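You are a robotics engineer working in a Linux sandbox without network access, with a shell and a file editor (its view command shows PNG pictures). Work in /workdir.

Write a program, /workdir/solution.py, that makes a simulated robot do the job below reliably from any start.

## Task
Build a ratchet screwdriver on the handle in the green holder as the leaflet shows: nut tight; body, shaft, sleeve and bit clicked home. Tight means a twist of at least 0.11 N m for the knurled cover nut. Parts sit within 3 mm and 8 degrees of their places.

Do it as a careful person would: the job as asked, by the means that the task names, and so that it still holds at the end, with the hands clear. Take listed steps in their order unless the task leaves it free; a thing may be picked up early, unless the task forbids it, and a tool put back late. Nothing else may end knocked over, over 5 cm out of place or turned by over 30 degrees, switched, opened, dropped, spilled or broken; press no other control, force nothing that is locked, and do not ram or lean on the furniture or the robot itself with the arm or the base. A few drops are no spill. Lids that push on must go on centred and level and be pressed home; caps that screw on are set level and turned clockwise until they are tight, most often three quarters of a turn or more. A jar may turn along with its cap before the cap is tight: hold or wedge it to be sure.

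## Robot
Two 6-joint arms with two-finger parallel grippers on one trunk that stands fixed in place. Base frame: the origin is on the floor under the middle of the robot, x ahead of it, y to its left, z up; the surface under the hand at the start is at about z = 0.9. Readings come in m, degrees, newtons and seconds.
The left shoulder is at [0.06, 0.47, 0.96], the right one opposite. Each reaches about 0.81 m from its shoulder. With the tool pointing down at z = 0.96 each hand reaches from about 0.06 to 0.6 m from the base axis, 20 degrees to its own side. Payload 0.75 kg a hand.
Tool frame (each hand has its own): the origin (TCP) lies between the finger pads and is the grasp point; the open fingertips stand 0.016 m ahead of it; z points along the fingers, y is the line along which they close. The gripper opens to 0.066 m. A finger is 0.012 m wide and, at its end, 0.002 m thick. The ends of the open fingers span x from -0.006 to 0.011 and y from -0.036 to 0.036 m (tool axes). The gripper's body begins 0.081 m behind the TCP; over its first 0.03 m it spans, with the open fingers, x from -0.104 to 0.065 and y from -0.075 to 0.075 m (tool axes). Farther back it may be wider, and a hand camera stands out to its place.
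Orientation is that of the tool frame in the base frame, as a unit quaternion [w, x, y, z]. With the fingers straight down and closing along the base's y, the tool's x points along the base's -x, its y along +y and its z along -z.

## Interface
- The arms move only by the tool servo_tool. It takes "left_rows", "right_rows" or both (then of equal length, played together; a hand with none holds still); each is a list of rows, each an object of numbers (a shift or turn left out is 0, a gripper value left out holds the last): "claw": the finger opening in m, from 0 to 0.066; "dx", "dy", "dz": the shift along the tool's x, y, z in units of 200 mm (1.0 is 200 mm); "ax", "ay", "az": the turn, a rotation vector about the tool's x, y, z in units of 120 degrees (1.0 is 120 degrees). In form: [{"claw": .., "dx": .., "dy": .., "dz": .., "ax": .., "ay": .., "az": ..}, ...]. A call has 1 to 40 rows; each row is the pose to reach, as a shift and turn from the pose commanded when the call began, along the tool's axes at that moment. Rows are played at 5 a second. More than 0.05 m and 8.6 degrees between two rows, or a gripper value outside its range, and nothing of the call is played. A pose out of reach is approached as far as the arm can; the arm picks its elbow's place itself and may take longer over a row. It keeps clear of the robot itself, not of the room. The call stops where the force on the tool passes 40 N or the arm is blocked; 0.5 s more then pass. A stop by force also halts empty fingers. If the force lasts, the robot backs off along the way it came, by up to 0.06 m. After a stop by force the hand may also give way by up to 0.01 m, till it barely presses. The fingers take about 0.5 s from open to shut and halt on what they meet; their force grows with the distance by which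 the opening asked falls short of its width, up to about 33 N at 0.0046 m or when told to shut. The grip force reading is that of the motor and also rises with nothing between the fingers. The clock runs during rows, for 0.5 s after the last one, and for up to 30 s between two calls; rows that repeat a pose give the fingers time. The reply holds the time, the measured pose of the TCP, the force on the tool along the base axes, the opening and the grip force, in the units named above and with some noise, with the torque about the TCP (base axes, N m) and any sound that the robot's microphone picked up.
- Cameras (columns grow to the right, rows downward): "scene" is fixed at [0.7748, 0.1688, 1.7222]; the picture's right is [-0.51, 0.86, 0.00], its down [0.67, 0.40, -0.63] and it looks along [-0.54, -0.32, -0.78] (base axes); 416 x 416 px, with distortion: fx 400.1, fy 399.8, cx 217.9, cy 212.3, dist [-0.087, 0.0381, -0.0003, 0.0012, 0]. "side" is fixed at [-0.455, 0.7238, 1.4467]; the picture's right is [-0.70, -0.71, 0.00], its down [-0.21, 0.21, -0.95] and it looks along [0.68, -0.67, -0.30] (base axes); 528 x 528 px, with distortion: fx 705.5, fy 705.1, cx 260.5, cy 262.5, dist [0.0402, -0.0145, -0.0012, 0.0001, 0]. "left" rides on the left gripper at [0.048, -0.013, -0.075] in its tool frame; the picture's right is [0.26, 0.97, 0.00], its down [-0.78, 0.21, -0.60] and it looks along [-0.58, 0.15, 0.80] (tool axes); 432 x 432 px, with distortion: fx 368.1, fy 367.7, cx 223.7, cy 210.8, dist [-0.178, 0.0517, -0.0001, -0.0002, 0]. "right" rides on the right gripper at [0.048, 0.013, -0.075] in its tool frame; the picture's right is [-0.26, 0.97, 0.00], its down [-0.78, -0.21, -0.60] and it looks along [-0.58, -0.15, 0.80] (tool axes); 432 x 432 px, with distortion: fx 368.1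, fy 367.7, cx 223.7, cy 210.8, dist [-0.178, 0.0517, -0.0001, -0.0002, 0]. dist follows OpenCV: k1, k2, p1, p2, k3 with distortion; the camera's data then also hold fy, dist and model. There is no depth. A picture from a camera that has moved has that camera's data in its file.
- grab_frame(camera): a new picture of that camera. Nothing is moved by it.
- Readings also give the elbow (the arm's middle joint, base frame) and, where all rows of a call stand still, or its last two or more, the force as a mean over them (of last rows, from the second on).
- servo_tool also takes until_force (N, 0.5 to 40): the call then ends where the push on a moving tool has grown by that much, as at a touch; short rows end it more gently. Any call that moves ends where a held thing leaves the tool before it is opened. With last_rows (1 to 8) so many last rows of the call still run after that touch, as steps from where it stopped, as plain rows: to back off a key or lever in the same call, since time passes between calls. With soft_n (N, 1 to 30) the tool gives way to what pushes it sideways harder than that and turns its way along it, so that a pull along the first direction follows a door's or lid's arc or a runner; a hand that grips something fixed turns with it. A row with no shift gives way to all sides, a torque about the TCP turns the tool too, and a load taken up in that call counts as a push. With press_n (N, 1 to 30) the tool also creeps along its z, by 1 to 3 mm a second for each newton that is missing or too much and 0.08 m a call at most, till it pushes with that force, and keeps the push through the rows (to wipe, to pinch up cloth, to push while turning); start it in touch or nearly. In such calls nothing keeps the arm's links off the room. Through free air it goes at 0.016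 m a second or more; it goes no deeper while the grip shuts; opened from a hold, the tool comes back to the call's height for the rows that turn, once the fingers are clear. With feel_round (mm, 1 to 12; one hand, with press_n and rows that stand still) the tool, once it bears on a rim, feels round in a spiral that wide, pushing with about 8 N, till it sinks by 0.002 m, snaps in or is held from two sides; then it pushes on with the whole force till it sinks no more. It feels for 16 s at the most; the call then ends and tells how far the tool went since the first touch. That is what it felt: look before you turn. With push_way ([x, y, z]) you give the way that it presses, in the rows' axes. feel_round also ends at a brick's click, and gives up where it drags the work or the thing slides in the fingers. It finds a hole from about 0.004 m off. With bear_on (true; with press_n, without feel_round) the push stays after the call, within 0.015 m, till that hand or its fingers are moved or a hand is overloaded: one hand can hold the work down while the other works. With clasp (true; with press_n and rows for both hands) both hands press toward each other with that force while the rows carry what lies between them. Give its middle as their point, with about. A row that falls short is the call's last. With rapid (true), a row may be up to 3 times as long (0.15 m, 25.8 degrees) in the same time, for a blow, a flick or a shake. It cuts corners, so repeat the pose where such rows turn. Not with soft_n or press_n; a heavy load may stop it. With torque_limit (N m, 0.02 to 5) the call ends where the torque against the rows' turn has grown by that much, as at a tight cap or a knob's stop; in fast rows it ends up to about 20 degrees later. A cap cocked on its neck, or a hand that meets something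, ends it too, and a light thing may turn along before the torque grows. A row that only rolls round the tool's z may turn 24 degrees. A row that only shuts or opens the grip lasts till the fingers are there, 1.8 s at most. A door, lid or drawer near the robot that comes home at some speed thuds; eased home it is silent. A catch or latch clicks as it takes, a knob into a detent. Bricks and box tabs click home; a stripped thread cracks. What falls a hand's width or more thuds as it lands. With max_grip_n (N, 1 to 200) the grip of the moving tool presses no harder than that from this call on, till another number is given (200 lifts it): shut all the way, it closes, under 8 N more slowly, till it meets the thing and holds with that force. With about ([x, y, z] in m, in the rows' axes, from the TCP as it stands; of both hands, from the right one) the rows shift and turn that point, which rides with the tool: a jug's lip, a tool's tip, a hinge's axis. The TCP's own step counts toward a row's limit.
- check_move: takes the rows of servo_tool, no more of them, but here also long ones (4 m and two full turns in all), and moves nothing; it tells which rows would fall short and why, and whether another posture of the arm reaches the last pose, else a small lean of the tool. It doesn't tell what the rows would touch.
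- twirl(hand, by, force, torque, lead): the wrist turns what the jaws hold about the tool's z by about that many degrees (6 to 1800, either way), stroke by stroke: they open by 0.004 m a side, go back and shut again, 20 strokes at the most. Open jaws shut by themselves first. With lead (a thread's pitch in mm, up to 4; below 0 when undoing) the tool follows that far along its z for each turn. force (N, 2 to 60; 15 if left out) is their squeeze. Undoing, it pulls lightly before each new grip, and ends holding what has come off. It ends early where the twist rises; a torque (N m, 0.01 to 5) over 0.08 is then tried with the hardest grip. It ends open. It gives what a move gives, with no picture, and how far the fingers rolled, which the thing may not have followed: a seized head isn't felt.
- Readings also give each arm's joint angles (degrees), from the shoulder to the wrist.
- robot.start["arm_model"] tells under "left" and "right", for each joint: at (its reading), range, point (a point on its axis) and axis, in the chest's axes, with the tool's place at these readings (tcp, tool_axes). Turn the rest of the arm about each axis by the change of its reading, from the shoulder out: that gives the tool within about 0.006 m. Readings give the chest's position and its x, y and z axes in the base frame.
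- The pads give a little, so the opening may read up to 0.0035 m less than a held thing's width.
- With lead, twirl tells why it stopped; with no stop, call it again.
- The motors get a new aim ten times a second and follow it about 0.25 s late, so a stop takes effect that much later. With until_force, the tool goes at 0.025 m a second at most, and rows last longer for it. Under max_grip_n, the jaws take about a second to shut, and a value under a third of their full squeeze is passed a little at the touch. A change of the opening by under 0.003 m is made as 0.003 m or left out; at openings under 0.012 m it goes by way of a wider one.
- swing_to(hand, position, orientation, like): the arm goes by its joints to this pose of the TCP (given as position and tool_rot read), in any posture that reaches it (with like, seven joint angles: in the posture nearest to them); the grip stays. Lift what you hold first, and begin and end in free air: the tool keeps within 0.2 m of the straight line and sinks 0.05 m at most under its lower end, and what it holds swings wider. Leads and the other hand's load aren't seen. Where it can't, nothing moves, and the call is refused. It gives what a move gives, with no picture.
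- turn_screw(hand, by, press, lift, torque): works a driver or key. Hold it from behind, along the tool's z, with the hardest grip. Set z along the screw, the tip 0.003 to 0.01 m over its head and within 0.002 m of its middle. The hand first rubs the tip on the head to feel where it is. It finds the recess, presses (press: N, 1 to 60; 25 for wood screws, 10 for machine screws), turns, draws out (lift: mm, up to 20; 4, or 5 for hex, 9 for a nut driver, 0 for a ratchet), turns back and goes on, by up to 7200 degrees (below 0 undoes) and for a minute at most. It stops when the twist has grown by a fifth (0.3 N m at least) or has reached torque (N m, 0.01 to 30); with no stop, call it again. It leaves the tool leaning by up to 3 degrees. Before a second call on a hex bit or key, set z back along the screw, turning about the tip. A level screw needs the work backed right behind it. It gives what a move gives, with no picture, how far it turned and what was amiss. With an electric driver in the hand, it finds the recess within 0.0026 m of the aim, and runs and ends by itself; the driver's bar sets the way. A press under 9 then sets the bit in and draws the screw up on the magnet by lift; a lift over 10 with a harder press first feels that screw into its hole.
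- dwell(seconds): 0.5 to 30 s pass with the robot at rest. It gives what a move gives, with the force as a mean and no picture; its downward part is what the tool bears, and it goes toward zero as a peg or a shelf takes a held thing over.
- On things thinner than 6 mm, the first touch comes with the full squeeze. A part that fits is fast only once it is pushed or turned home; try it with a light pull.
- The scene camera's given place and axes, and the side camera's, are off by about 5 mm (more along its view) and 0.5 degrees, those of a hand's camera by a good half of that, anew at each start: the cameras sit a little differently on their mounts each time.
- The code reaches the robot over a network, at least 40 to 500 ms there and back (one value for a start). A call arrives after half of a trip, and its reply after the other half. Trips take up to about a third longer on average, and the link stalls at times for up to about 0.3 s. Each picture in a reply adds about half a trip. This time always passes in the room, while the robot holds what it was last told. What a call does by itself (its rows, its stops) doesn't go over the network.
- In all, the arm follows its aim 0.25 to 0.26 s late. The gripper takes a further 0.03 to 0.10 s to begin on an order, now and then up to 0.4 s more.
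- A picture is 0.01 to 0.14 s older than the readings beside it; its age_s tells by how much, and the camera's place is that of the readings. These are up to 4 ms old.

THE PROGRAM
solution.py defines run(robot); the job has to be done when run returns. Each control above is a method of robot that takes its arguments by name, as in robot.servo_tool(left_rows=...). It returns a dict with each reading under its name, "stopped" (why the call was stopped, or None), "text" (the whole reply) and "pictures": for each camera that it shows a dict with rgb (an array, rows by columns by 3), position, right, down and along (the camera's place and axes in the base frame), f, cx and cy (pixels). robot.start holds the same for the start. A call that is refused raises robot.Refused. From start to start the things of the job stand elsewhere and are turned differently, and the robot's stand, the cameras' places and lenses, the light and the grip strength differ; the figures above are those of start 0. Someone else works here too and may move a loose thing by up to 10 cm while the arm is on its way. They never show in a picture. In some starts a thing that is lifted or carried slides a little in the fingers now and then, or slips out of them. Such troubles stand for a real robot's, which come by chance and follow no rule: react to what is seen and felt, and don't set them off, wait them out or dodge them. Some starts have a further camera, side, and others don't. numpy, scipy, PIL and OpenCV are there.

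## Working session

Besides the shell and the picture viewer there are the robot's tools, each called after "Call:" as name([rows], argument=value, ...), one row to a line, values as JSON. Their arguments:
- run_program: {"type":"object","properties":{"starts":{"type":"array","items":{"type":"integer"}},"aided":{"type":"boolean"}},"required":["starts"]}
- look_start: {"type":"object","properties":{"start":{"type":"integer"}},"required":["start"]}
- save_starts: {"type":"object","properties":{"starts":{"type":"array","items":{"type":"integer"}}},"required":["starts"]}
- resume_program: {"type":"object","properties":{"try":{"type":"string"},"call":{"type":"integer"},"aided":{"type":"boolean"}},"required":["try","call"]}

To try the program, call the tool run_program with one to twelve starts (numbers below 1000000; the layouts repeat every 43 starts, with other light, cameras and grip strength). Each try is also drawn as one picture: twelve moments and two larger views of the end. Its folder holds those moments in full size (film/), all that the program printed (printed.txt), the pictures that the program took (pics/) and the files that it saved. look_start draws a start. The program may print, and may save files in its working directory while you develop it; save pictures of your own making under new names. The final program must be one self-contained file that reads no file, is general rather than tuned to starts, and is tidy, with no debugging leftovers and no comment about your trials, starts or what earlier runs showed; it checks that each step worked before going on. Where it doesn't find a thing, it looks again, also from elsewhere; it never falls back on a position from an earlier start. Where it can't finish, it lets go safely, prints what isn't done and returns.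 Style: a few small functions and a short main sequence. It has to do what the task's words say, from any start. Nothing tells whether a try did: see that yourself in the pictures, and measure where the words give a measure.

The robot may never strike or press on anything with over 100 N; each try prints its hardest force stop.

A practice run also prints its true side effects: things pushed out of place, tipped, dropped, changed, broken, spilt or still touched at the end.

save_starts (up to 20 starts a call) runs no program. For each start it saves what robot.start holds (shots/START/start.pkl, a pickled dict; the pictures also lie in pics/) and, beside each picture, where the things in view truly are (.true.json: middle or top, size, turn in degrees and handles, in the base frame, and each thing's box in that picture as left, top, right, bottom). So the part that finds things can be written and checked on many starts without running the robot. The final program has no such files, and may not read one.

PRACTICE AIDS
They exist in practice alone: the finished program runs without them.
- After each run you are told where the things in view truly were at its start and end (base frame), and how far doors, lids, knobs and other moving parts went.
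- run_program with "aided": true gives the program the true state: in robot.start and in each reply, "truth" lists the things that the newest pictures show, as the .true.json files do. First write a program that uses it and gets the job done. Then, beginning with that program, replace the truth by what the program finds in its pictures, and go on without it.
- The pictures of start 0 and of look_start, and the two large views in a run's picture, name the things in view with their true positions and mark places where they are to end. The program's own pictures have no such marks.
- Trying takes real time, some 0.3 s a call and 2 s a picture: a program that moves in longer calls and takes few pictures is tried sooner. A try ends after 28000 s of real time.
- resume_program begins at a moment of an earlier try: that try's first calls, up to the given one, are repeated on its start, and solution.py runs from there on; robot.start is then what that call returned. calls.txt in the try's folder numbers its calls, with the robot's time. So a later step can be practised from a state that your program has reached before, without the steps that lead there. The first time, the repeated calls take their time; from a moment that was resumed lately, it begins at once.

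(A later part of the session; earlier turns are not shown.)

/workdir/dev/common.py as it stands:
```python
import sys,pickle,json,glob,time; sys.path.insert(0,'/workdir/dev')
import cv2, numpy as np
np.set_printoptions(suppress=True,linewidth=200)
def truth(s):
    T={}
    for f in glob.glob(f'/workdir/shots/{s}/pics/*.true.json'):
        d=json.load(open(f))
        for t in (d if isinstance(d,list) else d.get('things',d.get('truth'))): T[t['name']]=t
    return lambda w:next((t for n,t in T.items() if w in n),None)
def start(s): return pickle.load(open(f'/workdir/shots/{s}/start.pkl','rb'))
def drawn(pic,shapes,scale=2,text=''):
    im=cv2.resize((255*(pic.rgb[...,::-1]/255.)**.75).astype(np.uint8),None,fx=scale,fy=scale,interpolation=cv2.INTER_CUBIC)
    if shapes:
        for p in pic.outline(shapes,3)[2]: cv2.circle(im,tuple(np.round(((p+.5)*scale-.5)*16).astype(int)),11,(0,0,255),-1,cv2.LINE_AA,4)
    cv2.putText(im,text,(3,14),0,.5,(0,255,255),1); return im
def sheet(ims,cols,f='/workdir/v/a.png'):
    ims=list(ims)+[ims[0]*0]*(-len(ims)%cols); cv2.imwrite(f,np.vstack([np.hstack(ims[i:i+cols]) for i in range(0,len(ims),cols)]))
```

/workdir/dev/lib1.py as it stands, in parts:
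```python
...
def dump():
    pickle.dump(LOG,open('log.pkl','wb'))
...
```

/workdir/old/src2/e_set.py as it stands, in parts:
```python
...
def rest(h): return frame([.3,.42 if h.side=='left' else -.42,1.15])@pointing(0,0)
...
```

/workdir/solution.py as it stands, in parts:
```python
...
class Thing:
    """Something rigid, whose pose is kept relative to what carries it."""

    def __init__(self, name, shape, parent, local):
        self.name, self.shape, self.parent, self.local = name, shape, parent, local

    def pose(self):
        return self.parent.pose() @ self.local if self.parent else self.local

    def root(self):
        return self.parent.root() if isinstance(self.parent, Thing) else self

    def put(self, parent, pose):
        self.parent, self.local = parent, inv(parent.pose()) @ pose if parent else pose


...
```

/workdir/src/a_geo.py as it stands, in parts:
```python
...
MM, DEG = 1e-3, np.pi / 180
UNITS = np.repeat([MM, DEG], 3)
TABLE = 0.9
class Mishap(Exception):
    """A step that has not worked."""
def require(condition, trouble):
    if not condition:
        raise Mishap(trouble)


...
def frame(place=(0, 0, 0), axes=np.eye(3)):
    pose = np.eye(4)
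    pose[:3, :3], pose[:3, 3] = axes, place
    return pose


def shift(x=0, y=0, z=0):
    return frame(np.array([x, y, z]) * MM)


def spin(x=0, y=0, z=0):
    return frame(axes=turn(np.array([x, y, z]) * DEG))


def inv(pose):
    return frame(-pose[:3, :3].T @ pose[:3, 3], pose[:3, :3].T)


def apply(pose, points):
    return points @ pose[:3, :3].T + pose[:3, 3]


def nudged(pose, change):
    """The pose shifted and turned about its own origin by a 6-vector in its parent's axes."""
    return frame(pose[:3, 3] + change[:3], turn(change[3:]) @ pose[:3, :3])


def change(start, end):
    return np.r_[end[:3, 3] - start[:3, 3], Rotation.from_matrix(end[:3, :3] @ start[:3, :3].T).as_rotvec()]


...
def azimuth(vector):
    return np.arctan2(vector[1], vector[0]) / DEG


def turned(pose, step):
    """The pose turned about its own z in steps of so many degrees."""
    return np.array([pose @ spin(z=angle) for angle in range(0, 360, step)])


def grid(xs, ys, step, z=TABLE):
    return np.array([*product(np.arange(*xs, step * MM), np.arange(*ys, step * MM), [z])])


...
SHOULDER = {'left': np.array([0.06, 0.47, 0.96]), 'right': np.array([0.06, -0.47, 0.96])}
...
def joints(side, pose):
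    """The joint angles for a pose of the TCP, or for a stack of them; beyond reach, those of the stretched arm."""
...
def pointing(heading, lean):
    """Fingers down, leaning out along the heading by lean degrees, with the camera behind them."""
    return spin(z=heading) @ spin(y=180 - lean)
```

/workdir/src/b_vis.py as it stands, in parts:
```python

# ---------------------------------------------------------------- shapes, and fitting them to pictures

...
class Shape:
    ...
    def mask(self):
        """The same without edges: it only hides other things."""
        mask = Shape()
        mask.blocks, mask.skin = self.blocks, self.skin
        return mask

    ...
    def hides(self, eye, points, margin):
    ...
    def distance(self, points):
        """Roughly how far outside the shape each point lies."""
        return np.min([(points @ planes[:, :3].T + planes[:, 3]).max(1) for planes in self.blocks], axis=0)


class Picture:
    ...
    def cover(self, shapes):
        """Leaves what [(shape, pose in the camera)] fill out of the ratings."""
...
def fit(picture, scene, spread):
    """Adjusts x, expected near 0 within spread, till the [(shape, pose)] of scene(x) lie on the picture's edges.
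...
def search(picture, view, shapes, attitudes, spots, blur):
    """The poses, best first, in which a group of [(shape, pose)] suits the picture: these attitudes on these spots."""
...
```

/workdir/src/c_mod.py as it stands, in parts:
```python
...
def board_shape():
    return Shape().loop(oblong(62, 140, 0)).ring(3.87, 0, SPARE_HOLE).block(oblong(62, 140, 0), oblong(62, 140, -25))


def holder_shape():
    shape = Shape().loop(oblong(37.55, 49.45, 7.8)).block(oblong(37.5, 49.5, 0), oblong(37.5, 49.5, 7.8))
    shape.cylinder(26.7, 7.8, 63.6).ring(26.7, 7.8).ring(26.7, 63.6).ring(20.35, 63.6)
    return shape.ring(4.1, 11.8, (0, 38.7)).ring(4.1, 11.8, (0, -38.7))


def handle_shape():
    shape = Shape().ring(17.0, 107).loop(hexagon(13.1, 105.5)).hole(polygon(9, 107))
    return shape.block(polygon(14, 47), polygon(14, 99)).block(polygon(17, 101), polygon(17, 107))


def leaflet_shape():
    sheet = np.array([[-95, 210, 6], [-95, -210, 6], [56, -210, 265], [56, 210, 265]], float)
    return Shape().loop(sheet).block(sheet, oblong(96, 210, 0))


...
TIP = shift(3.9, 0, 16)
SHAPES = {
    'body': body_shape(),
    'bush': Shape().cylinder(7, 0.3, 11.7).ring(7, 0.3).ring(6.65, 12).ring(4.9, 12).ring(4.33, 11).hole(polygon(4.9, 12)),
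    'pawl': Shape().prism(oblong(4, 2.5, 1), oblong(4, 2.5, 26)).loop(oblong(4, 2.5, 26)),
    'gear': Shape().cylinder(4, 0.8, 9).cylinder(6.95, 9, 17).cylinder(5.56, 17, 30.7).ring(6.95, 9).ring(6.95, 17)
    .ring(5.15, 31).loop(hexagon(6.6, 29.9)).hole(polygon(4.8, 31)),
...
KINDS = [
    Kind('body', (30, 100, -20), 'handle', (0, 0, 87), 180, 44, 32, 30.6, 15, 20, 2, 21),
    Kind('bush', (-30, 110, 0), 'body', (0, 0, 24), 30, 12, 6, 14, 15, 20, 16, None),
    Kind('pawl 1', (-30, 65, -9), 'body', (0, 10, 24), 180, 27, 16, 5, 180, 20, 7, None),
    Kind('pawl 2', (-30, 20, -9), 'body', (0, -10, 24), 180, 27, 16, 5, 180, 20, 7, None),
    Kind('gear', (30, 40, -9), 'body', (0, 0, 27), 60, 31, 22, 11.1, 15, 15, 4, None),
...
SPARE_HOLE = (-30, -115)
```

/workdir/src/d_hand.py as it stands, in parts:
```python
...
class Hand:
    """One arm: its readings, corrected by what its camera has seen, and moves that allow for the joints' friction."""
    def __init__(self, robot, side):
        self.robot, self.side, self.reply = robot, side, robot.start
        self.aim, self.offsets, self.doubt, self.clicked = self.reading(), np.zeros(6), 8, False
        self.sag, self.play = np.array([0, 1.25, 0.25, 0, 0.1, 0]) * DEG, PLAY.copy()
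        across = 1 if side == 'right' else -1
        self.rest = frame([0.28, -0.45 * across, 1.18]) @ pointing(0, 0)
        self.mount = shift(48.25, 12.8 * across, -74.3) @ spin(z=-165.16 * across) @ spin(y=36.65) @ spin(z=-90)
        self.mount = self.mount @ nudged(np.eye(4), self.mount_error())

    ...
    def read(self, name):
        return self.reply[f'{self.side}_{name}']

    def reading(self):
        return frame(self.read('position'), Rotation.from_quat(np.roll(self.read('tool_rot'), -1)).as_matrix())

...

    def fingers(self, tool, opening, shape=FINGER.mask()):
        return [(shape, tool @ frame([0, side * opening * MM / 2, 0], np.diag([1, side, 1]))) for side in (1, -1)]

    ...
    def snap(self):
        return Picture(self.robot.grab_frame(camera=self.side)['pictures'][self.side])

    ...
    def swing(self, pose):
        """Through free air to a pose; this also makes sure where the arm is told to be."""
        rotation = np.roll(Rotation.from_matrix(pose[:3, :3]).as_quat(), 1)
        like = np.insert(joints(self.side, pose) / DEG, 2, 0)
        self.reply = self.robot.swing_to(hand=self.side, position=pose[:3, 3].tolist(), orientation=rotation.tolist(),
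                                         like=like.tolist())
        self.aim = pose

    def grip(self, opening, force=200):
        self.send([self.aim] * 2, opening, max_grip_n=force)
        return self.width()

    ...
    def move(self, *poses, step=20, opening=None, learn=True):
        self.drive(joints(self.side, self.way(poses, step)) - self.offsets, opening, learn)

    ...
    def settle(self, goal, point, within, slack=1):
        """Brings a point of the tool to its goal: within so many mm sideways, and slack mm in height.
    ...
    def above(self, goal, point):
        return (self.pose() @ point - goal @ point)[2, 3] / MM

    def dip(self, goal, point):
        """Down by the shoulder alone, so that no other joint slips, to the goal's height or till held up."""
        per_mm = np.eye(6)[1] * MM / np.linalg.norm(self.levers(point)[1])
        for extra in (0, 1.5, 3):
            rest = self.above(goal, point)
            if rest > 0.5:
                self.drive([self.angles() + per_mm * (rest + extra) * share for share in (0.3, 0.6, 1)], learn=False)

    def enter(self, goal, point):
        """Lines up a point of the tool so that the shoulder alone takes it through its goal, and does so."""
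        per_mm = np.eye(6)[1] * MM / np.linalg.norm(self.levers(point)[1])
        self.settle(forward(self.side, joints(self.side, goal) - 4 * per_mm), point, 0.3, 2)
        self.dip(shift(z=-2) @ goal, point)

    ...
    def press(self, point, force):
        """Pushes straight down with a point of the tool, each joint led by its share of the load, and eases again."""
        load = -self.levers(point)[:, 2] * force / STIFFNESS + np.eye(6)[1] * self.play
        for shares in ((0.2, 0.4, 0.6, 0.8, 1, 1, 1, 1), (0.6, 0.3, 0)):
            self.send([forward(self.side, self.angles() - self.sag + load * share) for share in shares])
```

```bash
cd /workdir/src
python - <<'E'
s=open('d_hand.py').read()
s=s.replace("self.aim, self.offsets, self.doubt, self.clicked = self.reading(), np.zeros(6), 8, False","self.aim, self.offsets, self.checked, self.clicked = self.reading(), np.zeros(6), None, False")
s=s.replace('''    def fingers(self, tool''','''    def doubt(self):
        """By how many mm and degrees its pose may be off, after the way it has come since its camera checked it."""
        if self.checked is None:
            return np.repeat([6, 3], 3)
        return np.repeat([1, 0.3], 3) * min(0.5 + 0.04 * abs(self.angles() - self.checked).sum() / DEG, 4)

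    def fingers(self, tool''')
s=s.replace('''        for shares in ((0.2, 0.4, 0.6, 0.8, 1, 1, 1, 1), (0.6, 0.3, 0)):''','''        for shares in ((0.2, 0.4, 0.6, 0.8, 1, 1, 1, 1), (0.6, 0.3, 0)):''')
open('d_hand.py','w').write(s)
E
cat > e_bench.py <<'E'


# ---------------------------------------------------------------- what is known of the bench

class Thing:
    """Something rigid, whose pose is kept relative to what carries it."""

    def __init__(self, name, shape, parent=None, local=np.eye(4), kind=None):
        self.name, self.shape, self.parent, self.local, self.kind = name, shape, parent, local, kind
        self.known = False

    def pose(self):
        return self.parent.pose() @ self.local if self.parent else self.local

    def root(self):
        return self.parent.root() if isinstance(self.parent, Thing) else self

    def points(self):
        return apply(self.pose(), self.shape.skin)

    def put(self, parent, pose):
        self.parent, self.local = parent, inv(parent.pose()) @ pose if parent else pose


class Bench:
    def __init__(self, robot):
        self.robot, self.left, self.right = robot, Hand(robot, 'left'), Hand(robot, 'right')
        self.hands = self.right, self.left
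        self.board, self.holder = Thing('board', board_shape()), Thing('holder', holder_shape())
        self.leaflet = Thing('leaflet', leaflet_shape())
        self.handle = Thing('handle', handle_shape(), self.holder, shift(z=8))
        self.parts = [Thing(kind.name, SHAPES[kind.name.split()[0]], kind.rack and self.board, shift(*kind.rack or ()), kind)
                      for kind in KINDS]
        self.things = [self.board, self.holder, self.leaflet, self.handle, *self.parts]

    def known(self, but=None):
        return [thing for thing in self.things if thing.known and thing is not but]

    def host(self, part):
        return next(thing for thing in self.things if thing.name == part.kind.host)

    def seat(self, part):
        return self.host(part).pose() @ shift(*part.kind.seat)

    def on_board(self, points):
        """How many mm inside the board's outline the points lie."""
        return (np.array([62, 140]) - abs(apply(inv(self.board.pose()), points)[..., :2]) / MM).min(-1)

    def ground(self, points):
        """The spots on the table or on the board at these points."""
        return np.c_[points[:, :2], np.where(self.on_board(points) > 0, self.board.pose()[2, 3], TABLE)]


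class Obstacles:
    """Things that the hands have to keep clear of."""

    def __init__(self, things):
        self.shapes = [(thing.shape, thing.pose()) for thing in things]
        self.large = [(shape, inv(pose)) for shape, pose in self.shapes if np.ptp(shape.skin, axis=0).max() > 0.09]
        self.points, self.rooms = np.vstack([np.zeros((0, 3)), *(thing.points() for thing in things)]), {}

    def room(self, hand, tool, opening, load=None):
        """The gap in mm between them and the hand with its load, less an allowance that grows away from the fingertips."""
        def least(gaps, points):
            allowance = np.minimum(0.06 * np.linalg.norm(points - (tool @ TIP)[:3, 3], axis=1), 10 * MM)
            return (gaps - allowance).min(initial=1) / MM

        key = hand.side, opening, (tool.round(5) + 0).tobytes()
        if key not in self.rooms:
            limbs = hand.limbs(tool, opening) + ([(load.shape, tool @ load.local)] if load else [])
            own = np.vstack([apply(pose, shape.skin) for shape, pose in limbs])
            gaps = [least(own[:, 2] - TABLE, own)] + [least(shape.distance(apply(back, own)), own) for shape, back in self.large]
            for shape, pose in limbs:
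                local = apply(inv(pose), self.points)
                near = ((local > shape.skin.min(0) - 0.03) & (local < shape.skin.max(0) + 0.03)).all(1)
                gaps.append(least(shape.distance(local[near]), self.points[near]))
            self.rooms[key] = min(gaps)
        return self.rooms[key]

    def seen(self, hand, tool, points):
        """Which of the points the hand's camera would see with the fingers open."""
        camera = tool @ hand.mount
        local = apply(inv(camera), points)
        seen = abs(local[:, :2]).max(1) < 0.52 * local[:, 2]
        for shape, pose in self.shapes + hand.fingers(tool, 66):
            seen[seen] = ~shape.hides((inv(pose) @ camera)[:3, 3], apply(inv(pose), points[seen]), -0.2 * MM)
        return seen
E
cat > f_plan.py <<'E'


# ---------------------------------------------------------------- planning

Grasps = namedtuple('Grasps', 'tools widths costs')
Place = namedtuple('Place', 'parent poses mouth depth')
Move = namedtuple('Move', 'cost hand grasp width place target')
NO_MOVE = Move(1000, *[None] * 5)


def strain(hand, tools):
    """How awkward the poses are for the arm and its camera; 1000 and more is too awkward."""
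    _, shoulder, elbow, twist, pitch, roll = joints(hand.side, shift(z=25) @ tools).T / DEG
    beyond = np.max([40 - elbow, elbow - 165, shoulder - 62, 20 - pitch, pitch - 120, abs(roll) - 158, abs(twist) - 150], axis=0)
    view = np.arccos(-(tools @ hand.mount)[..., 2, 2].T) / DEG
    return (np.maximum(0, 62 - elbow) + 0.05 * abs(roll) + 0.1 * abs(twist) + 0.4 * abs(view - 45)
            + 0.5 * np.maximum(0, view - 58) + 2 * np.maximum(0, beyond + 6) + 1000 * (beyond > 0)).T


def crowding(room):
    return 8 * max(0, 2.5 - room) + 1000 * (room < -0.8)


def grasps(part, pose):
    """The ways to hold the part as it rests in this pose, with the tool's poses in the part's frame."""
    kind, sites = part.kind, []
    if pose[2, 2] > 0.7:
        sites = [(site, kind.width, 0) for site in turned(pose @ shift(z=kind.grip), kind.step)]
    else:
        for along, heading, side in product((kind.height / 2, kind.grip + 6), (0, 90, 180, 270), (0, 15, -15)):
            endwise, middle = heading % 180 > 0, (pose @ shift(z=along))[:3, 3]
            if not endwise or along == kind.height / 2 < 16:
                sink = min((middle[2] - apply(pose, part.shape.skin)[:, 2].min()) / MM - 1.2 - abs(side) / 12, 4)
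                site = frame(middle) @ shift(z=-sink) @ spin(z=azimuth(pose[:, 2]) + heading) @ spin(x=side)
                sites.append((site, kind.height if endwise else max(kind.width, 8), abs(side) + 30 * endwise))
    leans = np.array([pointing(0, lean) @ inv(TIP @ shift(x=lean / 10)) for lean in range(-35, 46, 5)])
    return Grasps(np.vstack([inv(pose) @ site @ leans for site, _, _ in sites]),
                  *(np.repeat([site[k] for site in sites], len(leans)) for k in (1, 2)))


def costs(hand, ways, source, place):
    """What each way to hold a part costs for each pose of the place, obstacles aside."""
    targets = shift(z=place.depth) @ place.poses[:, None] @ ways.tools
    return ways.costs + strain(hand, source @ ways.tools) + strain(hand, targets) + 1000 * (targets[..., 2, 2] > 0.1)


def easiest(hand, ways, source, place, obstacles, best=NO_MOVE):
    """The easiest move from the source to the place, if there is one easier than the best so far."""
    table = costs(hand, ways, source, place)
    for row, way in zip(*np.unravel_index(np.argsort(table, axis=None), table.shape)):
        cost, grasp, width, target = table[row, way], ways.tools[way], ways.widths[way], place.poses[row]
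        if cost >= best.cost:
            break
        for tool, opening in ((source @ grasp, width + 9), (shift(z=place.depth) @ target @ grasp, width + 5)):
            cost += crowding(obstacles.room(hand, tool, opening)) if cost < best.cost else 0
        if cost < best.cost:
            best = Move(cost, hand, grasp, width, place, target)
    return best


def stands(bench, part, obstacles):
    """Free places between the hands where the part can be set down, upright or lying, and their costs."""
    kind, board, holder = part.kind, bench.board.pose(), bench.holder.pose()
    attitudes = [np.eye(4)] * (kind.name not in ('shaft', 'bit')) + [lying(part)] * int(part.pose()[2, 2] < 0.7)
    holes = apply(board, np.array([(*SPARE_HOLE, 0)] + [other.rack for other in KINDS if other.rack and other.rack[2]]) * MM)
    taken = np.vstack([holes, obstacles.points[obstacles.points[:, 2] > board[2, 3] + MM]])[:, :2]
    spots = grid((holder[0, 3] - 0.08, holder[0, 3] + 0.05), (holder[1, 3] + 0.09, 0.12), 20)
    found = []
    for attitude, spot in product(attitudes, bench.ground(spots)):
        reach = np.linalg.norm(apply(attitude, part.shape.skin)[:, :2], axis=1).max() / MM
        foot, inside = min(reach, 8) if attitude[2, 2] > 0.7 else reach, bench.on_board(spot)
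        if (inside > foot + 4 or inside < -reach - 15) and np.linalg.norm(taken - spot[:2], axis=1).min() > (reach + 9) * MM:
            found += [(8 * (inside < 0), Place(bench.board if inside > 0 else None, np.array([pose @ attitude]), 0, 0))
                      for pose in turned(frame(spot), 30 if kind.symmetry == 180 or attitude[2, 2] < 0.7 else 360)]
    if kind.name in ('shaft', 'magnet') and np.linalg.norm(taken - holes[0, :2], axis=1)[1:].min() > 8 * MM:
        found.append((-10, Place(bench.board, turned(board @ shift(*SPARE_HOLE, -8), 30), 8, 2)))
    return found


def lying(part):
    """The part's pose as it lies along x, with its middle over the origin."""
    pose = spin(y=90) @ shift(z=-part.kind.height / 2) @ spin(z=90 * part.name.startswith('pawl'))
    return frame([0, 0, -apply(pose, part.shape.skin)[:, 2].min()]) @ pose


def next_move(bench, part):
    """The easiest move of the part to its seat, or else to a stand from which it gets there."""
    kind, source, obstacles = part.kind, part.pose(), Obstacles(bench.known(but=part))
    seat = Place(bench.host(part), turned(bench.seat(part), kind.symmetry if kind.name != 'collar' else 360), kind.mouth, kind.depth)
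    ways, cache = grasps(part, source), {}
    best = easiest(bench.right, ways, source, seat, obstacles)
    total, relays = best.cost, []
    for extra, place in stands(bench, part, obstacles) if total > 80 else []:
        stand = place.poses[0]
        onward = cache[stand[2, 2] > 0.7] = cache.get(stand[2, 2] > 0.7) or grasps(part, stand)
        extra, second = extra + 50, costs(bench.right, onward, stand, seat).min()
        relays += [(extra + second + costs(hand, ways, source, place).min(), extra, hand, place, onward) for hand in bench.hands]
    for bound, extra, hand, place, onward in sorted(relays, key=lambda relay: relay[0]):
        if bound >= total:
            break
        first = easiest(hand, ways, source, place, obstacles, NO_MOVE._replace(cost=total - extra))
        if first.hand:
            second = easiest(bench.right, onward, first.target, seat, obstacles, NO_MOVE._replace(cost=total - extra - first.cost))
            if second.hand:
                best, total = first, extra + first.cost + second.cost
    require(best.hand, f'the hands find no way to take the {part.name} to its place')
    return best


def within_reach(hand, pose):
    """The pose, drawn toward the shoulder as far as the arm needs to reach it."""
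    while joints(hand.side, pose)[2] < 36 * DEG:
        pose = frame(0.01 * (SHOULDER[hand.side] - pose[:3, 3]) * [1, 1, 0.3]) @ pose
    return pose


def route(hand, goal, opening, obstacles, load):
    """The poses of a way to the goal that leads up, across and down, as low as the obstacles allow."""
    start, best = hand.pose(), (-np.inf, None)
    for rise, back in sorted(product((0, 25, 50, 90, 140, 200), (0, 60, 130)), key=sum):
        height = max(start[2, 3], goal[2, 3]) + rise * MM
        poses = [within_reach(hand, frame([-back * MM, 0, height - end[2, 3]]) @ end) for end in (start, goal)] + [goal]
        way = [tool for tool in hand.way(poses, 25) if min(np.linalg.norm((tool - end)[:3, 3]) for end in (start, goal)) > 0.015]
        room = min((obstacles.room(hand, tool, opening, load) for tool in way), default=20)
        if room > best[0] + 2:
            best = room, poses
        if room > 14:
            break
    require(best[0] > 0, 'the way is blocked')
    return best[1]


def vantage(bench, points, distance, obstacles, hands):
    """The hand and the pose from which its camera sees most of the points from about this distance."""
    best = 1000, None, None
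    for hand in hands:
        back = frame(-(hand.mount @ frame([0, 0, distance]))[:3, 3])
        tools = np.array([frame(points.mean(0)) @ pointing(heading, lean) @ back
                          for heading in np.arange(0, 360, 20) + np.random.uniform(20) for lean in (-35, -15, 5, 25)])
        for cost, tool in sorted(zip(strain(hand, tools), tools), key=lambda option: option[0]):
            if cost < best[0]:
                cost += 200 * (1 - obstacles.seen(hand, tool, points).mean())
            if cost < best[0] and obstacles.room(hand, tool, 66) > 12:
                best = cost, hand, tool
    return best[1:]
E
cat > g_look.py <<'E'


# ---------------------------------------------------------------- looking

STILL, HELD = np.array([1, 1, 0.1, 0, 0, 0.4]), np.array([0.8, 0.15, 0.8, 0.5, 2, 2])
STANDING, SEATED = np.array([1, 1, 0.2, 0.7, 0.7, 2]), np.array([0.3, 0.3, 2, 0.7, 0.7, 1.5])


def travel(bench, hand, goal, opening=None):
    for other in bench.hands:
        if other is not hand and np.linalg.norm((other.pose() - other.rest)[:3, 3]) > 0.06:
            park(bench, other)
    fly(bench, hand, goal, opening)


def fly(bench, hand, goal, opening):
    load = next((part for part in bench.parts if part.parent is hand), None)
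    poses = route(hand, goal, max(hand.width(), opening or 0), Obstacles(bench.known(but=load)), load)
    hand.move(*poses, opening=opening)


def park(bench, hand):
    fly(bench, hand, hand.rest, None)
    hand.swing(hand.rest)


def pivot(thing):
    """The frame, in its parent's, in which a thing may be off: held things turn about the fingertips."""
    if not isinstance(thing.parent, Hand) or abs(thing.local[1, 2]) > 0.7:
        return frame(thing.local[:3, 3])
    return TIP @ spin(y=azimuth(thing.local[[2, 0], 2]))


def look(bench, hand, anchor, loose={}, picture=None):
    """Corrects the hand's pose by the anchor, and those of the loose things {thing: spread}, from a picture.

    Returns how well the edges of each thing in view are matched."""
    picture, tool, things = picture or hand.snap(), hand.pose(), bench.known()
    loose = {**{thing: STILL for thing in things if thing.parent is None and thing is not anchor.root()},
             **{bench.handle: np.array([0.2, 0.2, 0.02, 0.4, 0.4, 0.7])}, **loose}
    pivots, masks = [pivot(thing) for thing in loose], hand.fingers(inv(hand.mount), hand.width())

    def locals_(x):
        return {thing: about @ nudged(np.eye(4), amounts) @ inv(about) @ thing.local
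                for thing, about, amounts in zip(loose, pivots, x[6:].reshape(-1, 6))}

    def scene(x):
        moved, poses = locals_(x), {None: np.eye(4), hand: nudged(tool, x[:6])}
        view = inv(poses[hand] @ hand.mount)

        def placed(thing):
            if thing not in poses:
                poses[thing] = placed(thing.parent) @ moved.get(thing, thing.local)
            return poses[thing]
        return [(thing.shape, view @ placed(thing)) for thing in things] + masks

    spread, best = np.concatenate([hand.doubt(), *loose.values()]) * np.tile(UNITS, 1 + len(loose)), (-1,)
    for scale in (1, 3):
        score, x, owners, match = fit(picture, scene, spread * scale)
        matches = {thing: match[owners == k].mean() for k, thing in enumerate(things) if (owners == k).sum() > 7}
        if score > best[0] + 0.02:
            best = score, x, matches
        if score > 0.5 and all(matches.get(thing, 1) > 0.45 for thing in (anchor, *loose) if thing.kind):
            break
    score, x, matches = best
    if score > 0.3:
        for thing, local in locals_(x).items():
            thing.local = local
        hand.offsets, hand.checked = joints(hand.side, nudged(tool, x[:6])) - hand.angles(), hand.angles()
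    return matches


def sight(picture, camera, doubt, shapes, attitudes, spots, blur, masks=()):
    """The best score and pose of a group of [(shape, pose)] in a picture from a camera that is off by about doubt."""
    def trial(pose):
        def scene(x):
            view = inv(nudged(camera, x[:6]))
            return [(shape, view @ where) for shape, where in [(s, nudged(pose, x[6:]) @ p) for s, p in shapes] + list(masks)]

        score, x, _, _ = fit(picture, scene, np.r_[doubt, blur, blur, 0, 0, 0, 4] * np.tile(UNITS, 2))
        return score, nudged(pose, x[6:])

    poses = search(picture, inv(camera), shapes, attitudes, spots, blur)
    return max(map(trial, poses[:6]), key=lambda result: result[0], default=(0, None))


def overlook(bench, hand, y):
    """A picture of the table at y, from high above its near edge."""
    travel(bench, hand, frame([0.29, y, 1.17]) @ pointing(0, 0))
    picture = hand.snap()
    picture.cover(hand.fingers(inv(hand.mount), hand.width()))
    return picture


def sightings(bench, scene, shapes, attitudes, spots):
    """Where a large thing seems to be: in the scene picture, and then from the hands along the table."""
    yield sight(scene, scene.pose, np.repeat([5, 0.5], 3), shapes, attitudes, spots, 3)
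    for y in (-0.05, -0.25, 0.1, 0.25):
        hand = bench.hands[y > 0]
        picture = overlook(bench, hand, y)
        yield sight(picture, hand.pose() @ hand.mount, hand.doubt(), shapes, attitudes, spots, 7, hand.fingers(hand.pose(), 66))


def locate(bench, scene, thing, yaws, spots, hands):
    """Finds a large thing with what it carries, and makes sure of it with these hands' cameras."""
    group = [other for other in bench.things if other.root() is thing]
    shapes = [(other.shape, inv(thing.pose()) @ other.pose()) for other in group if not other.kind or other.kind.width > 13]
    for score, pose in sightings(bench, scene, shapes, [spin(z=yaw) for yaw in yaws], spots):
        thing.local, found = pose if score > 0.4 else thing.local, score > 0.4
        for hand in hands if found else ():
            picture = overlook(bench, hand, np.clip(pose[1, 3], *sorted([hand.rest[1, 3], -hand.rest[1, 3] / 20])))
            for other in group:
                other.known = True
            loose = {thing: np.array([8, 8, 0, 0, 0, 1.5])} if hand is hands[0] else {}
            found = found and look(bench, hand, thing, loose, picture).get(thing, 0) > 0.35
        for other in group:
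            other.known = found
        if found:
            return True


def survey(bench):
    for hand in bench.hands:
        hand.swing(hand.rest)
    scene = Picture(bench.robot.grab_frame(camera='scene')['pictures']['scene'])
    require(locate(bench, scene, bench.holder, range(-20, 21, 20), grid((0.25, 0.62), (-0.45, 0.2), 6), [bench.right]),
            'the holder is not to be seen')
    x, y = bench.holder.pose()[:2, 3]
    locate(bench, scene, bench.leaflet, range(-15, 16, 3), grid((x + 0.12, x + 0.3), (y - 0.2, y + 0.1), 8), [])
    bench.leaflet.shape = bench.leaflet.shape.mask()
    require(locate(bench, scene, bench.board, range(-60, 61, 4), grid((0.25, 0.62), (-0.2, 0.35), 6, TABLE + 0.025), bench.hands),
            'the parts board is not to be seen')


def glance(bench, part, hand, spots):
    """Looks for the part on those of the spots that the hand sees. Returns a score, a pose and which spots these are."""
    picture, others = hand.snap(), bench.known()
    look(bench, hand, bench.board, picture=picture)
    tool, camera = hand.pose(), hand.pose() @ hand.mount
    seen = Obstacles(others).seen(hand, tool, spots + [0, 0, 3 * MM])
    masks = [(thing.shape.mask(), thing.pose()) for thing in others if thing is not bench.board] + hand.fingers(tool, 66)
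    picture.cover([(shape, inv(camera) @ pose) for shape, pose in masks])
    attitudes = [pose @ lying(part) for pose in turned(np.eye(4), 10)]
    attitudes += [spin(z=yaw) for yaw in range(0, part.kind.symmetry % 360 or 1, 15)]
    return *sight(picture, camera, np.repeat([1, 0.2], 3), [(part.shape, np.eye(4))], attitudes, spots[seen], 2, masks), seen


def find(bench, part):
    """Searches the table and the board for a part, first where it was last, and makes sure of it from close by."""
    spots, obstacles = bench.ground(grid((0.2, 0.62), (-0.5, 0.42), 2)), Obstacles(bench.known())
    last = part.pose() if part.local[:3, 3].any() else (bench.board.pose() + bench.holder.pose()) / 2
    chances = 1 / (1 + (np.linalg.norm(spots - last[:3, 3], axis=1) / 0.12) ** 3)
    for _ in range(25):
        likeliest = spots[np.random.choice(len(spots), 300, p=chances / chances.sum())]
        near = np.linalg.norm(likeliest[:, None] - likeliest, axis=2) < 0.09
        points = likeliest[near[near.sum(1).argmax()]]
        hand, tool = vantage(bench, points + [0, 0, 3 * MM], 0.27, obstacles, bench.hands)
        chances[np.linalg.norm(spots - points.mean(0), axis=1) < 0.09] *= 0.7
        if hand:
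            travel(bench, hand, tool, 66)
            score, pose, seen = glance(bench, part, hand, spots)
            chances[seen] *= 0.05
            if score > 0.33 and confirm(bench, part, pose, spots, obstacles):
                return
    raise Mishap(f'the {part.name} is not to be seen')


def confirm(bench, part, pose, spots, obstacles):
    points = apply(pose, part.shape.skin)
    hand, tool = vantage(bench, points, 0.16, obstacles, bench.hands)
    if hand:
        travel(bench, hand, tool, 66)
        score, pose, _ = glance(bench, part, hand, spots[np.linalg.norm((spots - points.mean(0))[:, :2], axis=1) < 0.015])
        if score > 0.45:
            part.put(bench.board if bench.on_board(pose[:3, 3]) > 0 and points[:, 2].min() > TABLE + 0.015 else None, pose)
            part.known = True
    return part.known
E
cat > h_work.py <<'E'


# ---------------------------------------------------------------- handling the parts

def check(bench, hand, part, spread, anchor=None, loose={}):
    """Looks at the part; if it is not where it should be, it counts as lost."""
    part.known = bool(look(bench, hand, anchor or part, {part: spread, **loose}).get(part, 1) > 0.33)
    require(part.known, f'the {part.name} is not where it was')


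def pick(bench, part, move):
    hand, grasp = move.hand, move.grasp

    def tool(height):
        return shift(z=height) @ part.pose() @ grasp

    obstacles = Obstacles(bench.known(but=part))
    opening = next((move.width + gap for gap in (15, 12) if obstacles.room(hand, tool(0), move.width + gap) > 2), move.width + 9)
    clear = (part.points()[:, 2].max() - (tool(0) @ TIP)[2, 3]) / MM + 5
    travel(bench, hand, tool(clear + 20), opening)
    check(bench, hand, part, STANDING)
    hand.move(tool(clear + 3))
    check(bench, hand, part, STANDING / 2)
    hand.settle(tool(clear + 3), TIP, 1, 3)
    hand.move(tool(2), step=6)
    check(bench, hand, part, STANDING / 2)
    hand.settle(tool(2), TIP, 0.5, 1.5)
    hand.dip(tool(-0.5), TIP)
    off = change(np.eye(4), inv(hand.pose() @ TIP) @ tool(0) @ TIP)
    width = hand.grip(0)
    part.known = bool(abs(width - move.width + 1) < 4.5 and width > 1.5)
    require(part.known, f'the fingers have missed the {part.name}')
    part.parent, part.local = hand, TIP @ nudged(np.eye(4), off * [1, 0, 1, 0, 1, 0]) @ inv(grasp @ TIP)
    hand.rise(14 + max(0, (bench.ground(part.points())[:, 2] - part.points()[:, 2]).max() / MM))


def lower(bench, hand, part, place, target):
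    """Brings the held part down into the target pose of a place, as far as it goes freely."""
    anchor, local = place.parent or bench.board, inv((place.parent or bench.board).pose()) @ target

    def tool(height, aside=(0, 0)):
        return shift(*aside, height) @ anchor.pose() @ local @ inv(part.local)

    travel(bench, hand, tool(place.mouth + 16))
    look(bench, hand, anchor, {part: HELD})
    for attempt in range(6):
        hand.move(tool(place.mouth + 6))
        look(bench, hand, anchor, {part: HELD / 2})
        if not place.mouth:
            hand.settle(tool(5), part.local, 1.5, 2)
            return hand.dip(tool(-2), part.local)
        aside = np.random.normal(0, 0.3 * attempt, 2)
        if part.name.startswith('pawl'):
            aside += 0.08 * (anchor.pose()[:2, :2] @ part.kind.seat[:2])
        hand.enter(tool(place.mouth, aside), part.local)
        hand.sink(tool(place.depth, aside), part.local)
        if hand.above(tool(place.depth), part.local) < min(4.5, (place.mouth - place.depth) / 2):
            return
        hand.rise(place.mouth + 5 - hand.above(tool(0), part.local))
    raise Mishap(f'the {part.name} does not go in')


def release(hand, part, parent, target):
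    top = (part.points()[:, 2].max() - (hand.pose() @ TIP)[2, 3]) / MM
    hand.grip(hand.width() + 7)
    part.put(parent, target)
    hand.rise(top + 12)


def carry(bench, part, move):
    local = inv(move.place.parent.pose()) @ move.target if move.place.parent else move.target
    pick(bench, part, move)
    lower(bench, move.hand, part, move.place, move.place.parent.pose() @ local if move.place.parent else local)
    seated = move.place.mouth > 0
    release(move.hand, part, move.place.parent,
            (move.place.parent.pose() @ local if move.place.parent else local) if seated else level(part.pose(), move.target))


def level(pose, target):
    """The target, moved sideways to under the pose."""
    return frame((pose - target)[:3, 3] * [1, 1, 0]) @ target


def proud(part):
    """By how many mm the part stands above its seat."""
    return part.local[2, 3] / MM - part.kind.seat[2]


def push(bench, part):
    """Presses the part down till it clicks: with the fingertips on its top, or the pointed bit between them."""
    hand, kind, obstacles = bench.right, part.kind, Obstacles(bench.known(but=part))
    pointed, opening = kind.name == 'bit', kind.push or 0
    corner, top = shift(8.8, 0, 16), shift(z=16 if pointed else kind.height)
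    ways = np.array([top @ pointing(heading, lean) @ inv(corner)
                     for heading in (50, 90, 130, -50, -90, -130) for lean in range(3, 46, 4)])
    way = ways[np.argmin([strain(hand, tool) + crowding(obstacles.room(hand, tool, opening)) for tool in part.pose() @ ways])]
    travel(bench, hand, shift(z=22) @ part.pose() @ way, opening)
    check(bench, hand, part, SEATED)
    hand.move(shift(z=6) @ part.pose() @ way)
    check(bench, hand, part, SEATED / 2)
    if pointed:
        hand.settle(part.pose() @ way, corner, 0.5)
        hand.grip(0)
    else:
        hand.enter(part.pose() @ way, corner)
    for force in (12, 18, 23, 27) if kind.push is not None else (6,):
        if not hand.clicked:
            hand.press(corner, force)
    hand.grip(opening)
    part.local[2, 3] = kind.seat[2] * MM
    hand.rise(20)


def stroke(hand, tools):
    """Turns what the hand grips through these poses; returns the twists felt on the way."""
    twists = []
    for pair in zip(tools[1::2], tools[2::2]):
        hand.move(*pair, learn=False)
        twists.append(-np.dot(hand.read('torque'), hand.reading()[:3, 2]))
        if min(twists[-2:]) > 0.17 and len(twists) > 1:
            break
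    return twists


def tighten(bench, nut):
    """Turns the nut clockwise, stroke by stroke, till it is down and the fingers slip on it."""
    hand, obstacles, angles = bench.right, Obstacles(bench.known(but=nut)), range(60, -61, -15)
    ways = np.array([[spin(z=angle) for angle in angles] @ grasp for grasp in grasps(nut, nut.pose()).tools])
    strains = strain(hand, nut.pose() @ ways).max(1)
    way = next((ways[k] for k in np.argsort(strains)
                if min(obstacles.room(hand, tool, 50) for tool in nut.pose() @ ways[k, ::2]) > 1), ways[strains.argmin()])
    travel(bench, hand, shift(z=25) @ nut.pose() @ way[0], 50)
    check(bench, hand, nut, SEATED * [1, 1, 1, 1, 1, 0])
    for _ in range(16):
        hand.move(nut.pose() @ way[0], step=8)
        check(bench, hand, nut, SEATED * [1, 1, 0.5, 1, 1, 0])
        hand.settle(nut.pose() @ way[0], TIP, 0.7, 1.5)
        hand.grip(0, 26)
        twists = stroke(hand, [shift(z=-0.05 * k) @ tool for k, tool in enumerate(nut.pose() @ way)])
        hand.grip(50)
        if min(twists[-2:]) > 0.17:
            return hand.rise(25)
        hand.move(*(nut.pose() @ way)[-3::-2], step=30)
    raise Mishap('the nut does not get tight')


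def secure(bench, part):
    """Gets a part that is on its host home, and makes sure that it is."""
    hand, kind = bench.right, part.kind
    check(bench, hand, part, SEATED)
    if kind.name == 'nut':
        tighten(bench, part)
    elif kind.push is not None and not hand.clicked or proud(part) > 2:
        push(bench, part)
    if kind.name == 'nut' or kind.push is not None or proud(part) > 2:
        check(bench, hand, part, SEATED)
    require(proud(part) < (2 if kind.push is None or hand.clicked else 0.7), f'the {part.name} is not home')
    part.local = shift(*kind.seat) @ spin(z=azimuth(part.local[:, 0]))


def recover(bench):
    """After a mishap: the hands back off, and put down what they still hold."""
    for hand in bench.hands:
        for part in bench.parts:
            if part.parent is hand and hand.width() < 1.5:
                part.put(None, part.pose())
                part.known = False
        if np.linalg.norm((hand.pose() - hand.rest)[:3, 3]) > 0.06:
            hand.move(within_reach(hand, shift(z=30) @ hand.pose()), step=6, learn=False)
            hand.swing(hand.reading())


def mount(bench, part):
    """Gets the part from wherever it is to its seat; after a mishap it goes on from what has come of that."""
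    mishaps, bench.right.clicked = 0, False
    while True:
        try:
            if not part.known:
                find(bench, part)
            if part.parent is not bench.host(part):
                carry(bench, part, next_move(bench, part))
            if part.parent is bench.host(part):
                return secure(bench, part)
        except Mishap as mishap:
            print(f'{part.name}: {mishap}')
            recover(bench)
            mishaps += 1
            require(mishaps < 3, mishap)


def run(robot):
    bench = Bench(robot)
    left = list(bench.parts)
    try:
        survey(bench)
        find(bench, left[-1])
        while left:
            mount(bench, left[0])
            left.pop(0)
    except Mishap as mishap:
        print(f'Not done: {", ".join(part.name for part in left)} ({mishap}).')
    for hand in bench.hands:
        park(bench, hand)
E
cat > mk.sh <<'E'
cd /workdir/src; cat a_geo.py b_vis.py c_mod.py d_hand.py e_bench.py f_plan.py g_look.py h_work.py > ../dev/libx.py; cat ../dev/libx.py "$@" > ../solution.py; python -c "import ast;ast.parse(open('../solution.py').read())"
E
sh mk.sh; cd ../dev; python - <<'E'
from common import *
for s in (0,10,25):
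    T=truth(s); print([ (w,T(w) and {k:v for k,v in T(w).items() if k in('centre','yaw','size','tilt')}) for w in ('head bit','bare','parts board','leaflet')])
print([s for s in range(40) if not all(truth(s)(w) for w in ('head bit','bare','parts board','leaflet'))])
E
```

```text
[('head bit', {'centre': [0.426, -0.101, 0.903], 'size': [0.007, 0.006, 0.025], 'yaw': 69.0, 'tilt': 90}), ('bare', None), ('parts board', {'centre': [0.395, 0.092, 0.912], 'size': [0.28, 0.124, 0.025], 'yaw': -90.0, 'tilt': 0}), ('leaflet', None)]
[('head bit', {'centre': [0.479, 0.138, 0.903], 'size': [0.007, 0.006, 0.025], 'yaw': 179.0, 'tilt': 90}), ('bare', None), ('parts board', {'centre': [0.408, 0.173, 0.912], 'size': [0.28, 0.124, 0.025], 'yaw': -90.0, 'tilt': 0}), ('leaflet', None)]
[('head bit', {'centre': [0.352, 0.103, 0.903], 'size': [0.007, 0.006, 0.025], 'yaw': 88.0, 'tilt': 90}), ('bare', None), ('parts board', {'centre': [0.493, 0.134, 0.912], 'size': [0.28, 0.124, 0.025], 'yaw': -90.0, 'tilt': 0}), ('leaflet', None)]
[0, 2, 4, 5, 8, 10, 12, 13, 16, 17, 20, 24, 25, 26, 28, 29, 30, 32, 33, 34, 35, 36, 37, 38, 39]
```

```bash
cd /workdir/dev; cat > lay.py <<'E'
from common import *; from libx import *
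HOLD=[(holder_shape(),np.eye(4)),(handle_shape(),shift(z=8))]; LEAF=[(leaflet_shape(),np.eye(4))]
out={}
for s in range(40):
    T=truth(s); pic=Picture(start(s)['pictures']['scene']); d=np.repeat([5,.5],3)
    a,h=sight(pic,pic.pose,d,HOLD,[spin(z=a) for a in (-20,0,20)],grid((.25,.62),(-.45,.2),6),3)
    if T('bare'): h=frame([*T('bare')['centre'][:2],.9])
    x,y=h[:2,3]; b,l=sight(pic,pic.pose,d,LEAF,[spin(z=a) for a in range(-15,16,3)],grid((x+.12,x+.3),(y-.2,y+.1),8),3)
    B=T('parts board'); bit=T('head bit')
    out[s]=dict(holder=h,leaflet=l,board=B and frame([*B['centre'][:2],.925])@spin(z=B['yaw']+90),bit=bit and (bit['centre'],bit['yaw']))
    print(s,'%.2f'%a,h[:2,3].round(3),'%.0f'%azimuth(h[:,0]),'| %.2f'%b,(l-h)[:2,3].round(3),'%.0f'%azimuth(l[:,0]),T('leaflet') and (l[:2,3]-T('leaflet')['centre'][:2]).round(3),'|',B and (B['centre'][:2],B['yaw']+90),out[s]['bit'])
pickle.dump(out,open('lay.pkl','wb'))
E
python lay.py
```

```text
0 0.68 [ 0.37  -0.174] -0 | 0.90 [ 0.201 -0.048] 0 None | ([0.395, 0.092], 0.0) ([0.426, -0.101, 0.903], 69.0)
1 0.36 [ 0.423 -0.22 ] 0 | 0.78 [ 0.238 -0.016] 1 [0.021 0.014] | ([0.426, 0.05], 16.0) ([0.395, -0.152, 0.903], 97.0)
2 0.57 [ 0.423 -0.32 ] 0 | 0.89 [ 0.215 -0.015] 0 None | ([0.43, -0.035], 7.0) ([0.484, -0.278, 0.903], 162.0)
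3 0.64 [ 0.373 -0.17 ] 0 | 0.67 [ 0.205 -0.022] 3 [0.007 0.007] | ([0.362, 0.095], 0.0) ([0.356, -0.079, 0.903], -97.0)
4 0.71 [ 0.373 -0.22 ] 0 | 0.87 [ 0.208 -0.073] 1 None | ([0.381, 0.07], 9.0) ([0.322, -0.124, 0.903], 84.0)
5 0.59 [ 0.429 -0.12 ] -0 | 0.87 [ 0.192 -0.024] -4 None | ([0.387, 0.152], -2.0) ([0.478, -0.034, 0.903], 95.0)
6 0.53 [ 0.423 -0.22 ] 0 | 0.90 [ 0.223 -0.041] -0 [0.009 0.007] | ([0.422, 0.068], -4.0) ([0.514, -0.12, 0.903], 6.0)
7 0.70 [ 0.423 -0.22 ] 0 | 0.85 [ 0.216 -0.08 ] -1 [ 0.003 -0.002] | ([0.453, 0.074], -4.0) ([0.322, -0.066, 0.903], 0.0)
8 0.61 [ 0.424 -0.174] 0 | 0.83 [ 0.216 -0.031] 0 None | ([0.446, 0.12], 3.0) ([0.409, -0.1, 0.903], 61.0)
9 0.60 [ 0.423 -0.22 ] 0 | 0.81 [ 0.215 -0.048] -1 [ 0.004 -0.006] | ([0.428, 0.075], -7.0) ([0.371, -0.192, 0.903], 93.0)
10 0.68 [ 0.424 -0.114] -0 | 0.85 [ 0.152 -0.104] -6 None | ([0.408, 0.173], 0.0) ([0.479, 0.138, 0.903], 179.0)
11 0.64 [ 0.423 -0.22 ] 0 | 0.87 [ 0.201 -0.024] -2 [0.002 0.003] | ([0.42, 0.052], 0.0) ([0.466, -0.156, 0.903], 138.0)
12 0.65 [ 0.423 -0.22 ] 0 | 0.92 [ 0.208 -0.105] -0 None | ([0.413, 0.075], -12.0) ([0.346, -0.105, 0.903], -152.0)
13 0.44 [ 0.382 -0.156] 3 | 0.80 [ 0.19  -0.113] 1 None | ([0.378, 0.115], 4.0) ([0.273, 0.029, 0.903], 25.0)
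14 0.72 [ 0.423 -0.22 ] 0 | 0.82 [ 0.218 -0.023] 1 [0.001 0.007] | ([0.404, 0.024], -7.0) ([0.513, -0.087, 0.903], -173.0)
15 0.66 [ 0.423 -0.22 ] 0 | 0.89 [ 0.209 -0.062] 1 [ 0.001 -0.005] | ([0.425, 0.042], 10.0) ([0.504, -0.166, 0.903], -87.0)
16 0.44 [ 0.418 -0.18 ] 2 | 0.72 [ 0.193 -0.111] 4 None | ([0.423, 0.115], -1.0) ([0.367, -0.098, 0.903], -14.0)
17 0.64 [ 0.37  -0.157] 1 | 0.85 [ 0.185 -0.091] -4 None | ([0.376, 0.128], -10.0) ([0.261, -0.003, 0.903], -83.0)
18 0.71 [ 0.423 -0.22 ] 0 | 0.87 [ 0.159 -0.097] -5 [-0.012  0.013] | ([0.439, 0.066], -1.0) ([0.356, -0.122, 0.903], 75.0)
19 0.39 [ 0.423 -0.22 ] 0 | 0.78 [ 0.165 -0.089] -5 [0.015 0.015] | ([0.413, 0.073], 0.0) ([0.318, -0.09, 0.903], 108.0)
20 0.61 [ 0.423 -0.27 ] 0 | 0.87 [ 0.152 -0.128] -4 None | ([0.444, 0.012], 3.0) ([0.341, -0.15, 0.903], 124.0)
21 0.63 [ 0.373 -0.17 ] 0 | 0.92 [ 0.217 -0.024] -0 [-0.     0.006] | ([0.391, 0.09], -3.0) ([0.279, -0.034, 0.903], 37.0)
22 0.71 [ 0.423 -0.22 ] 0 | 0.73 [ 0.215 -0.001] 0 [-0.002  0.029] | ([0.429, 0.053], 9.0) ([0.35, -0.148, 0.903], -127.0)
23 0.67 [ 0.423 -0.22 ] 0 | 0.87 [ 0.184 -0.062] 0 [-0.003 -0.013] | ([0.424, 0.064], 1.0) ([0.309, -0.054, 0.903], 67.0)
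24 0.57 [ 0.358 -0.084] 0 | 0.88 [ 0.194 -0.022] -2 None | None ([0.478, 0.152, 0.903], 17.0)
25 0.66 [ 0.483 -0.115] -0 | 0.93 [ 0.208 -0.032] -0 None | ([0.493, 0.134], 0.0) ([0.352, 0.103, 0.903], 88.0)
26 0.59 [ 0.376 -0.185] 1 | 0.76 [ 0.207 -0.015] -1 None | ([0.36, 0.094], 12.0) ([0.302, -0.143, 0.903], 6.0)
27 0.71 [ 0.373 -0.17 ] 0 | 0.62 [ 0.208 -0.04 ] -0 [-0.009 -0.01 ] | ([0.347, 0.091], -7.0) ([0.459, -0.078, 0.903], 97.0)
28 0.45 [ 0.37 -0.18] 0 | 0.72 [ 0.208 -0.031] -0 None | ([0.39, 0.092], -7.0) ([0.313, -0.085, 0.903], -20.0)
29 0.52 [ 0.436 -0.054] -18 | 0.71 [ 0.175 -0.11 ] -3 None | None ([0.366, -0.014, 0.903], -99.0)
30 0.64 [ 0.423 -0.27 ] 0 | 0.90 [ 0.216 -0.024] 0 None | ([0.435, 0.001], -10.0) ([0.314, -0.057, 0.903], 152.0)
31 0.67 [ 0.423 -0.22 ] 0 | 0.94 [ 0.208 -0.032] 0 [-0.009 -0.002] | ([0.387, 0.037], 4.0) ([0.509, -0.104, 0.903], -157.0)
32 0.58 [ 0.376 -0.162] -0 | 0.68 [ 0.208 -0.017] 0 None | ([0.392, 0.124], -4.0) ([0.451, -0.039, 0.903], -41.0)
33 0.58 [ 0.429 -0.073] -1 | 0.78 [ 0.207 -0.049] -1 None | None ([0.381, -0.011, 0.903], -86.0)
34 0.49 [ 0.598 -0.054] 25 | 0.25 [0.208 0.095] -15 None | ([0.396, 0.137], 46.0) ([0.404, -0.03, 0.903], 150.0)
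35 0.65 [ 0.376 -0.174] 1 | 0.71 [ 0.207 -0.038] 1 None | ([0.386, 0.093], 7.0) ([0.437, -0.097, 0.903], -175.0)
36 0.66 [ 0.37  -0.168] 1 | 0.90 [ 0.216 -0.032] 0 None | ([0.394, 0.098], 5.0) ([0.288, -0.014, 0.903], -172.0)
37 0.62 [ 0.46  -0.132] 0 | 0.75 [ 0.178 -0.085] 1 None | ([0.44, 0.151], -6.0) None
38 0.68 [ 0.376 -0.162] 0 | 0.71 [ 0.205 -0.031] 2 None | ([0.368, 0.068], 4.0) ([0.306, -0.075, 0.903], -128.0)
39 0.70 [ 0.376 -0.131] -1 | 0.89 [ 0.153 -0.088] -6 None | ([0.37, 0.166], 0.0) ([0.464, 0.073, 0.903], -50.0)
```

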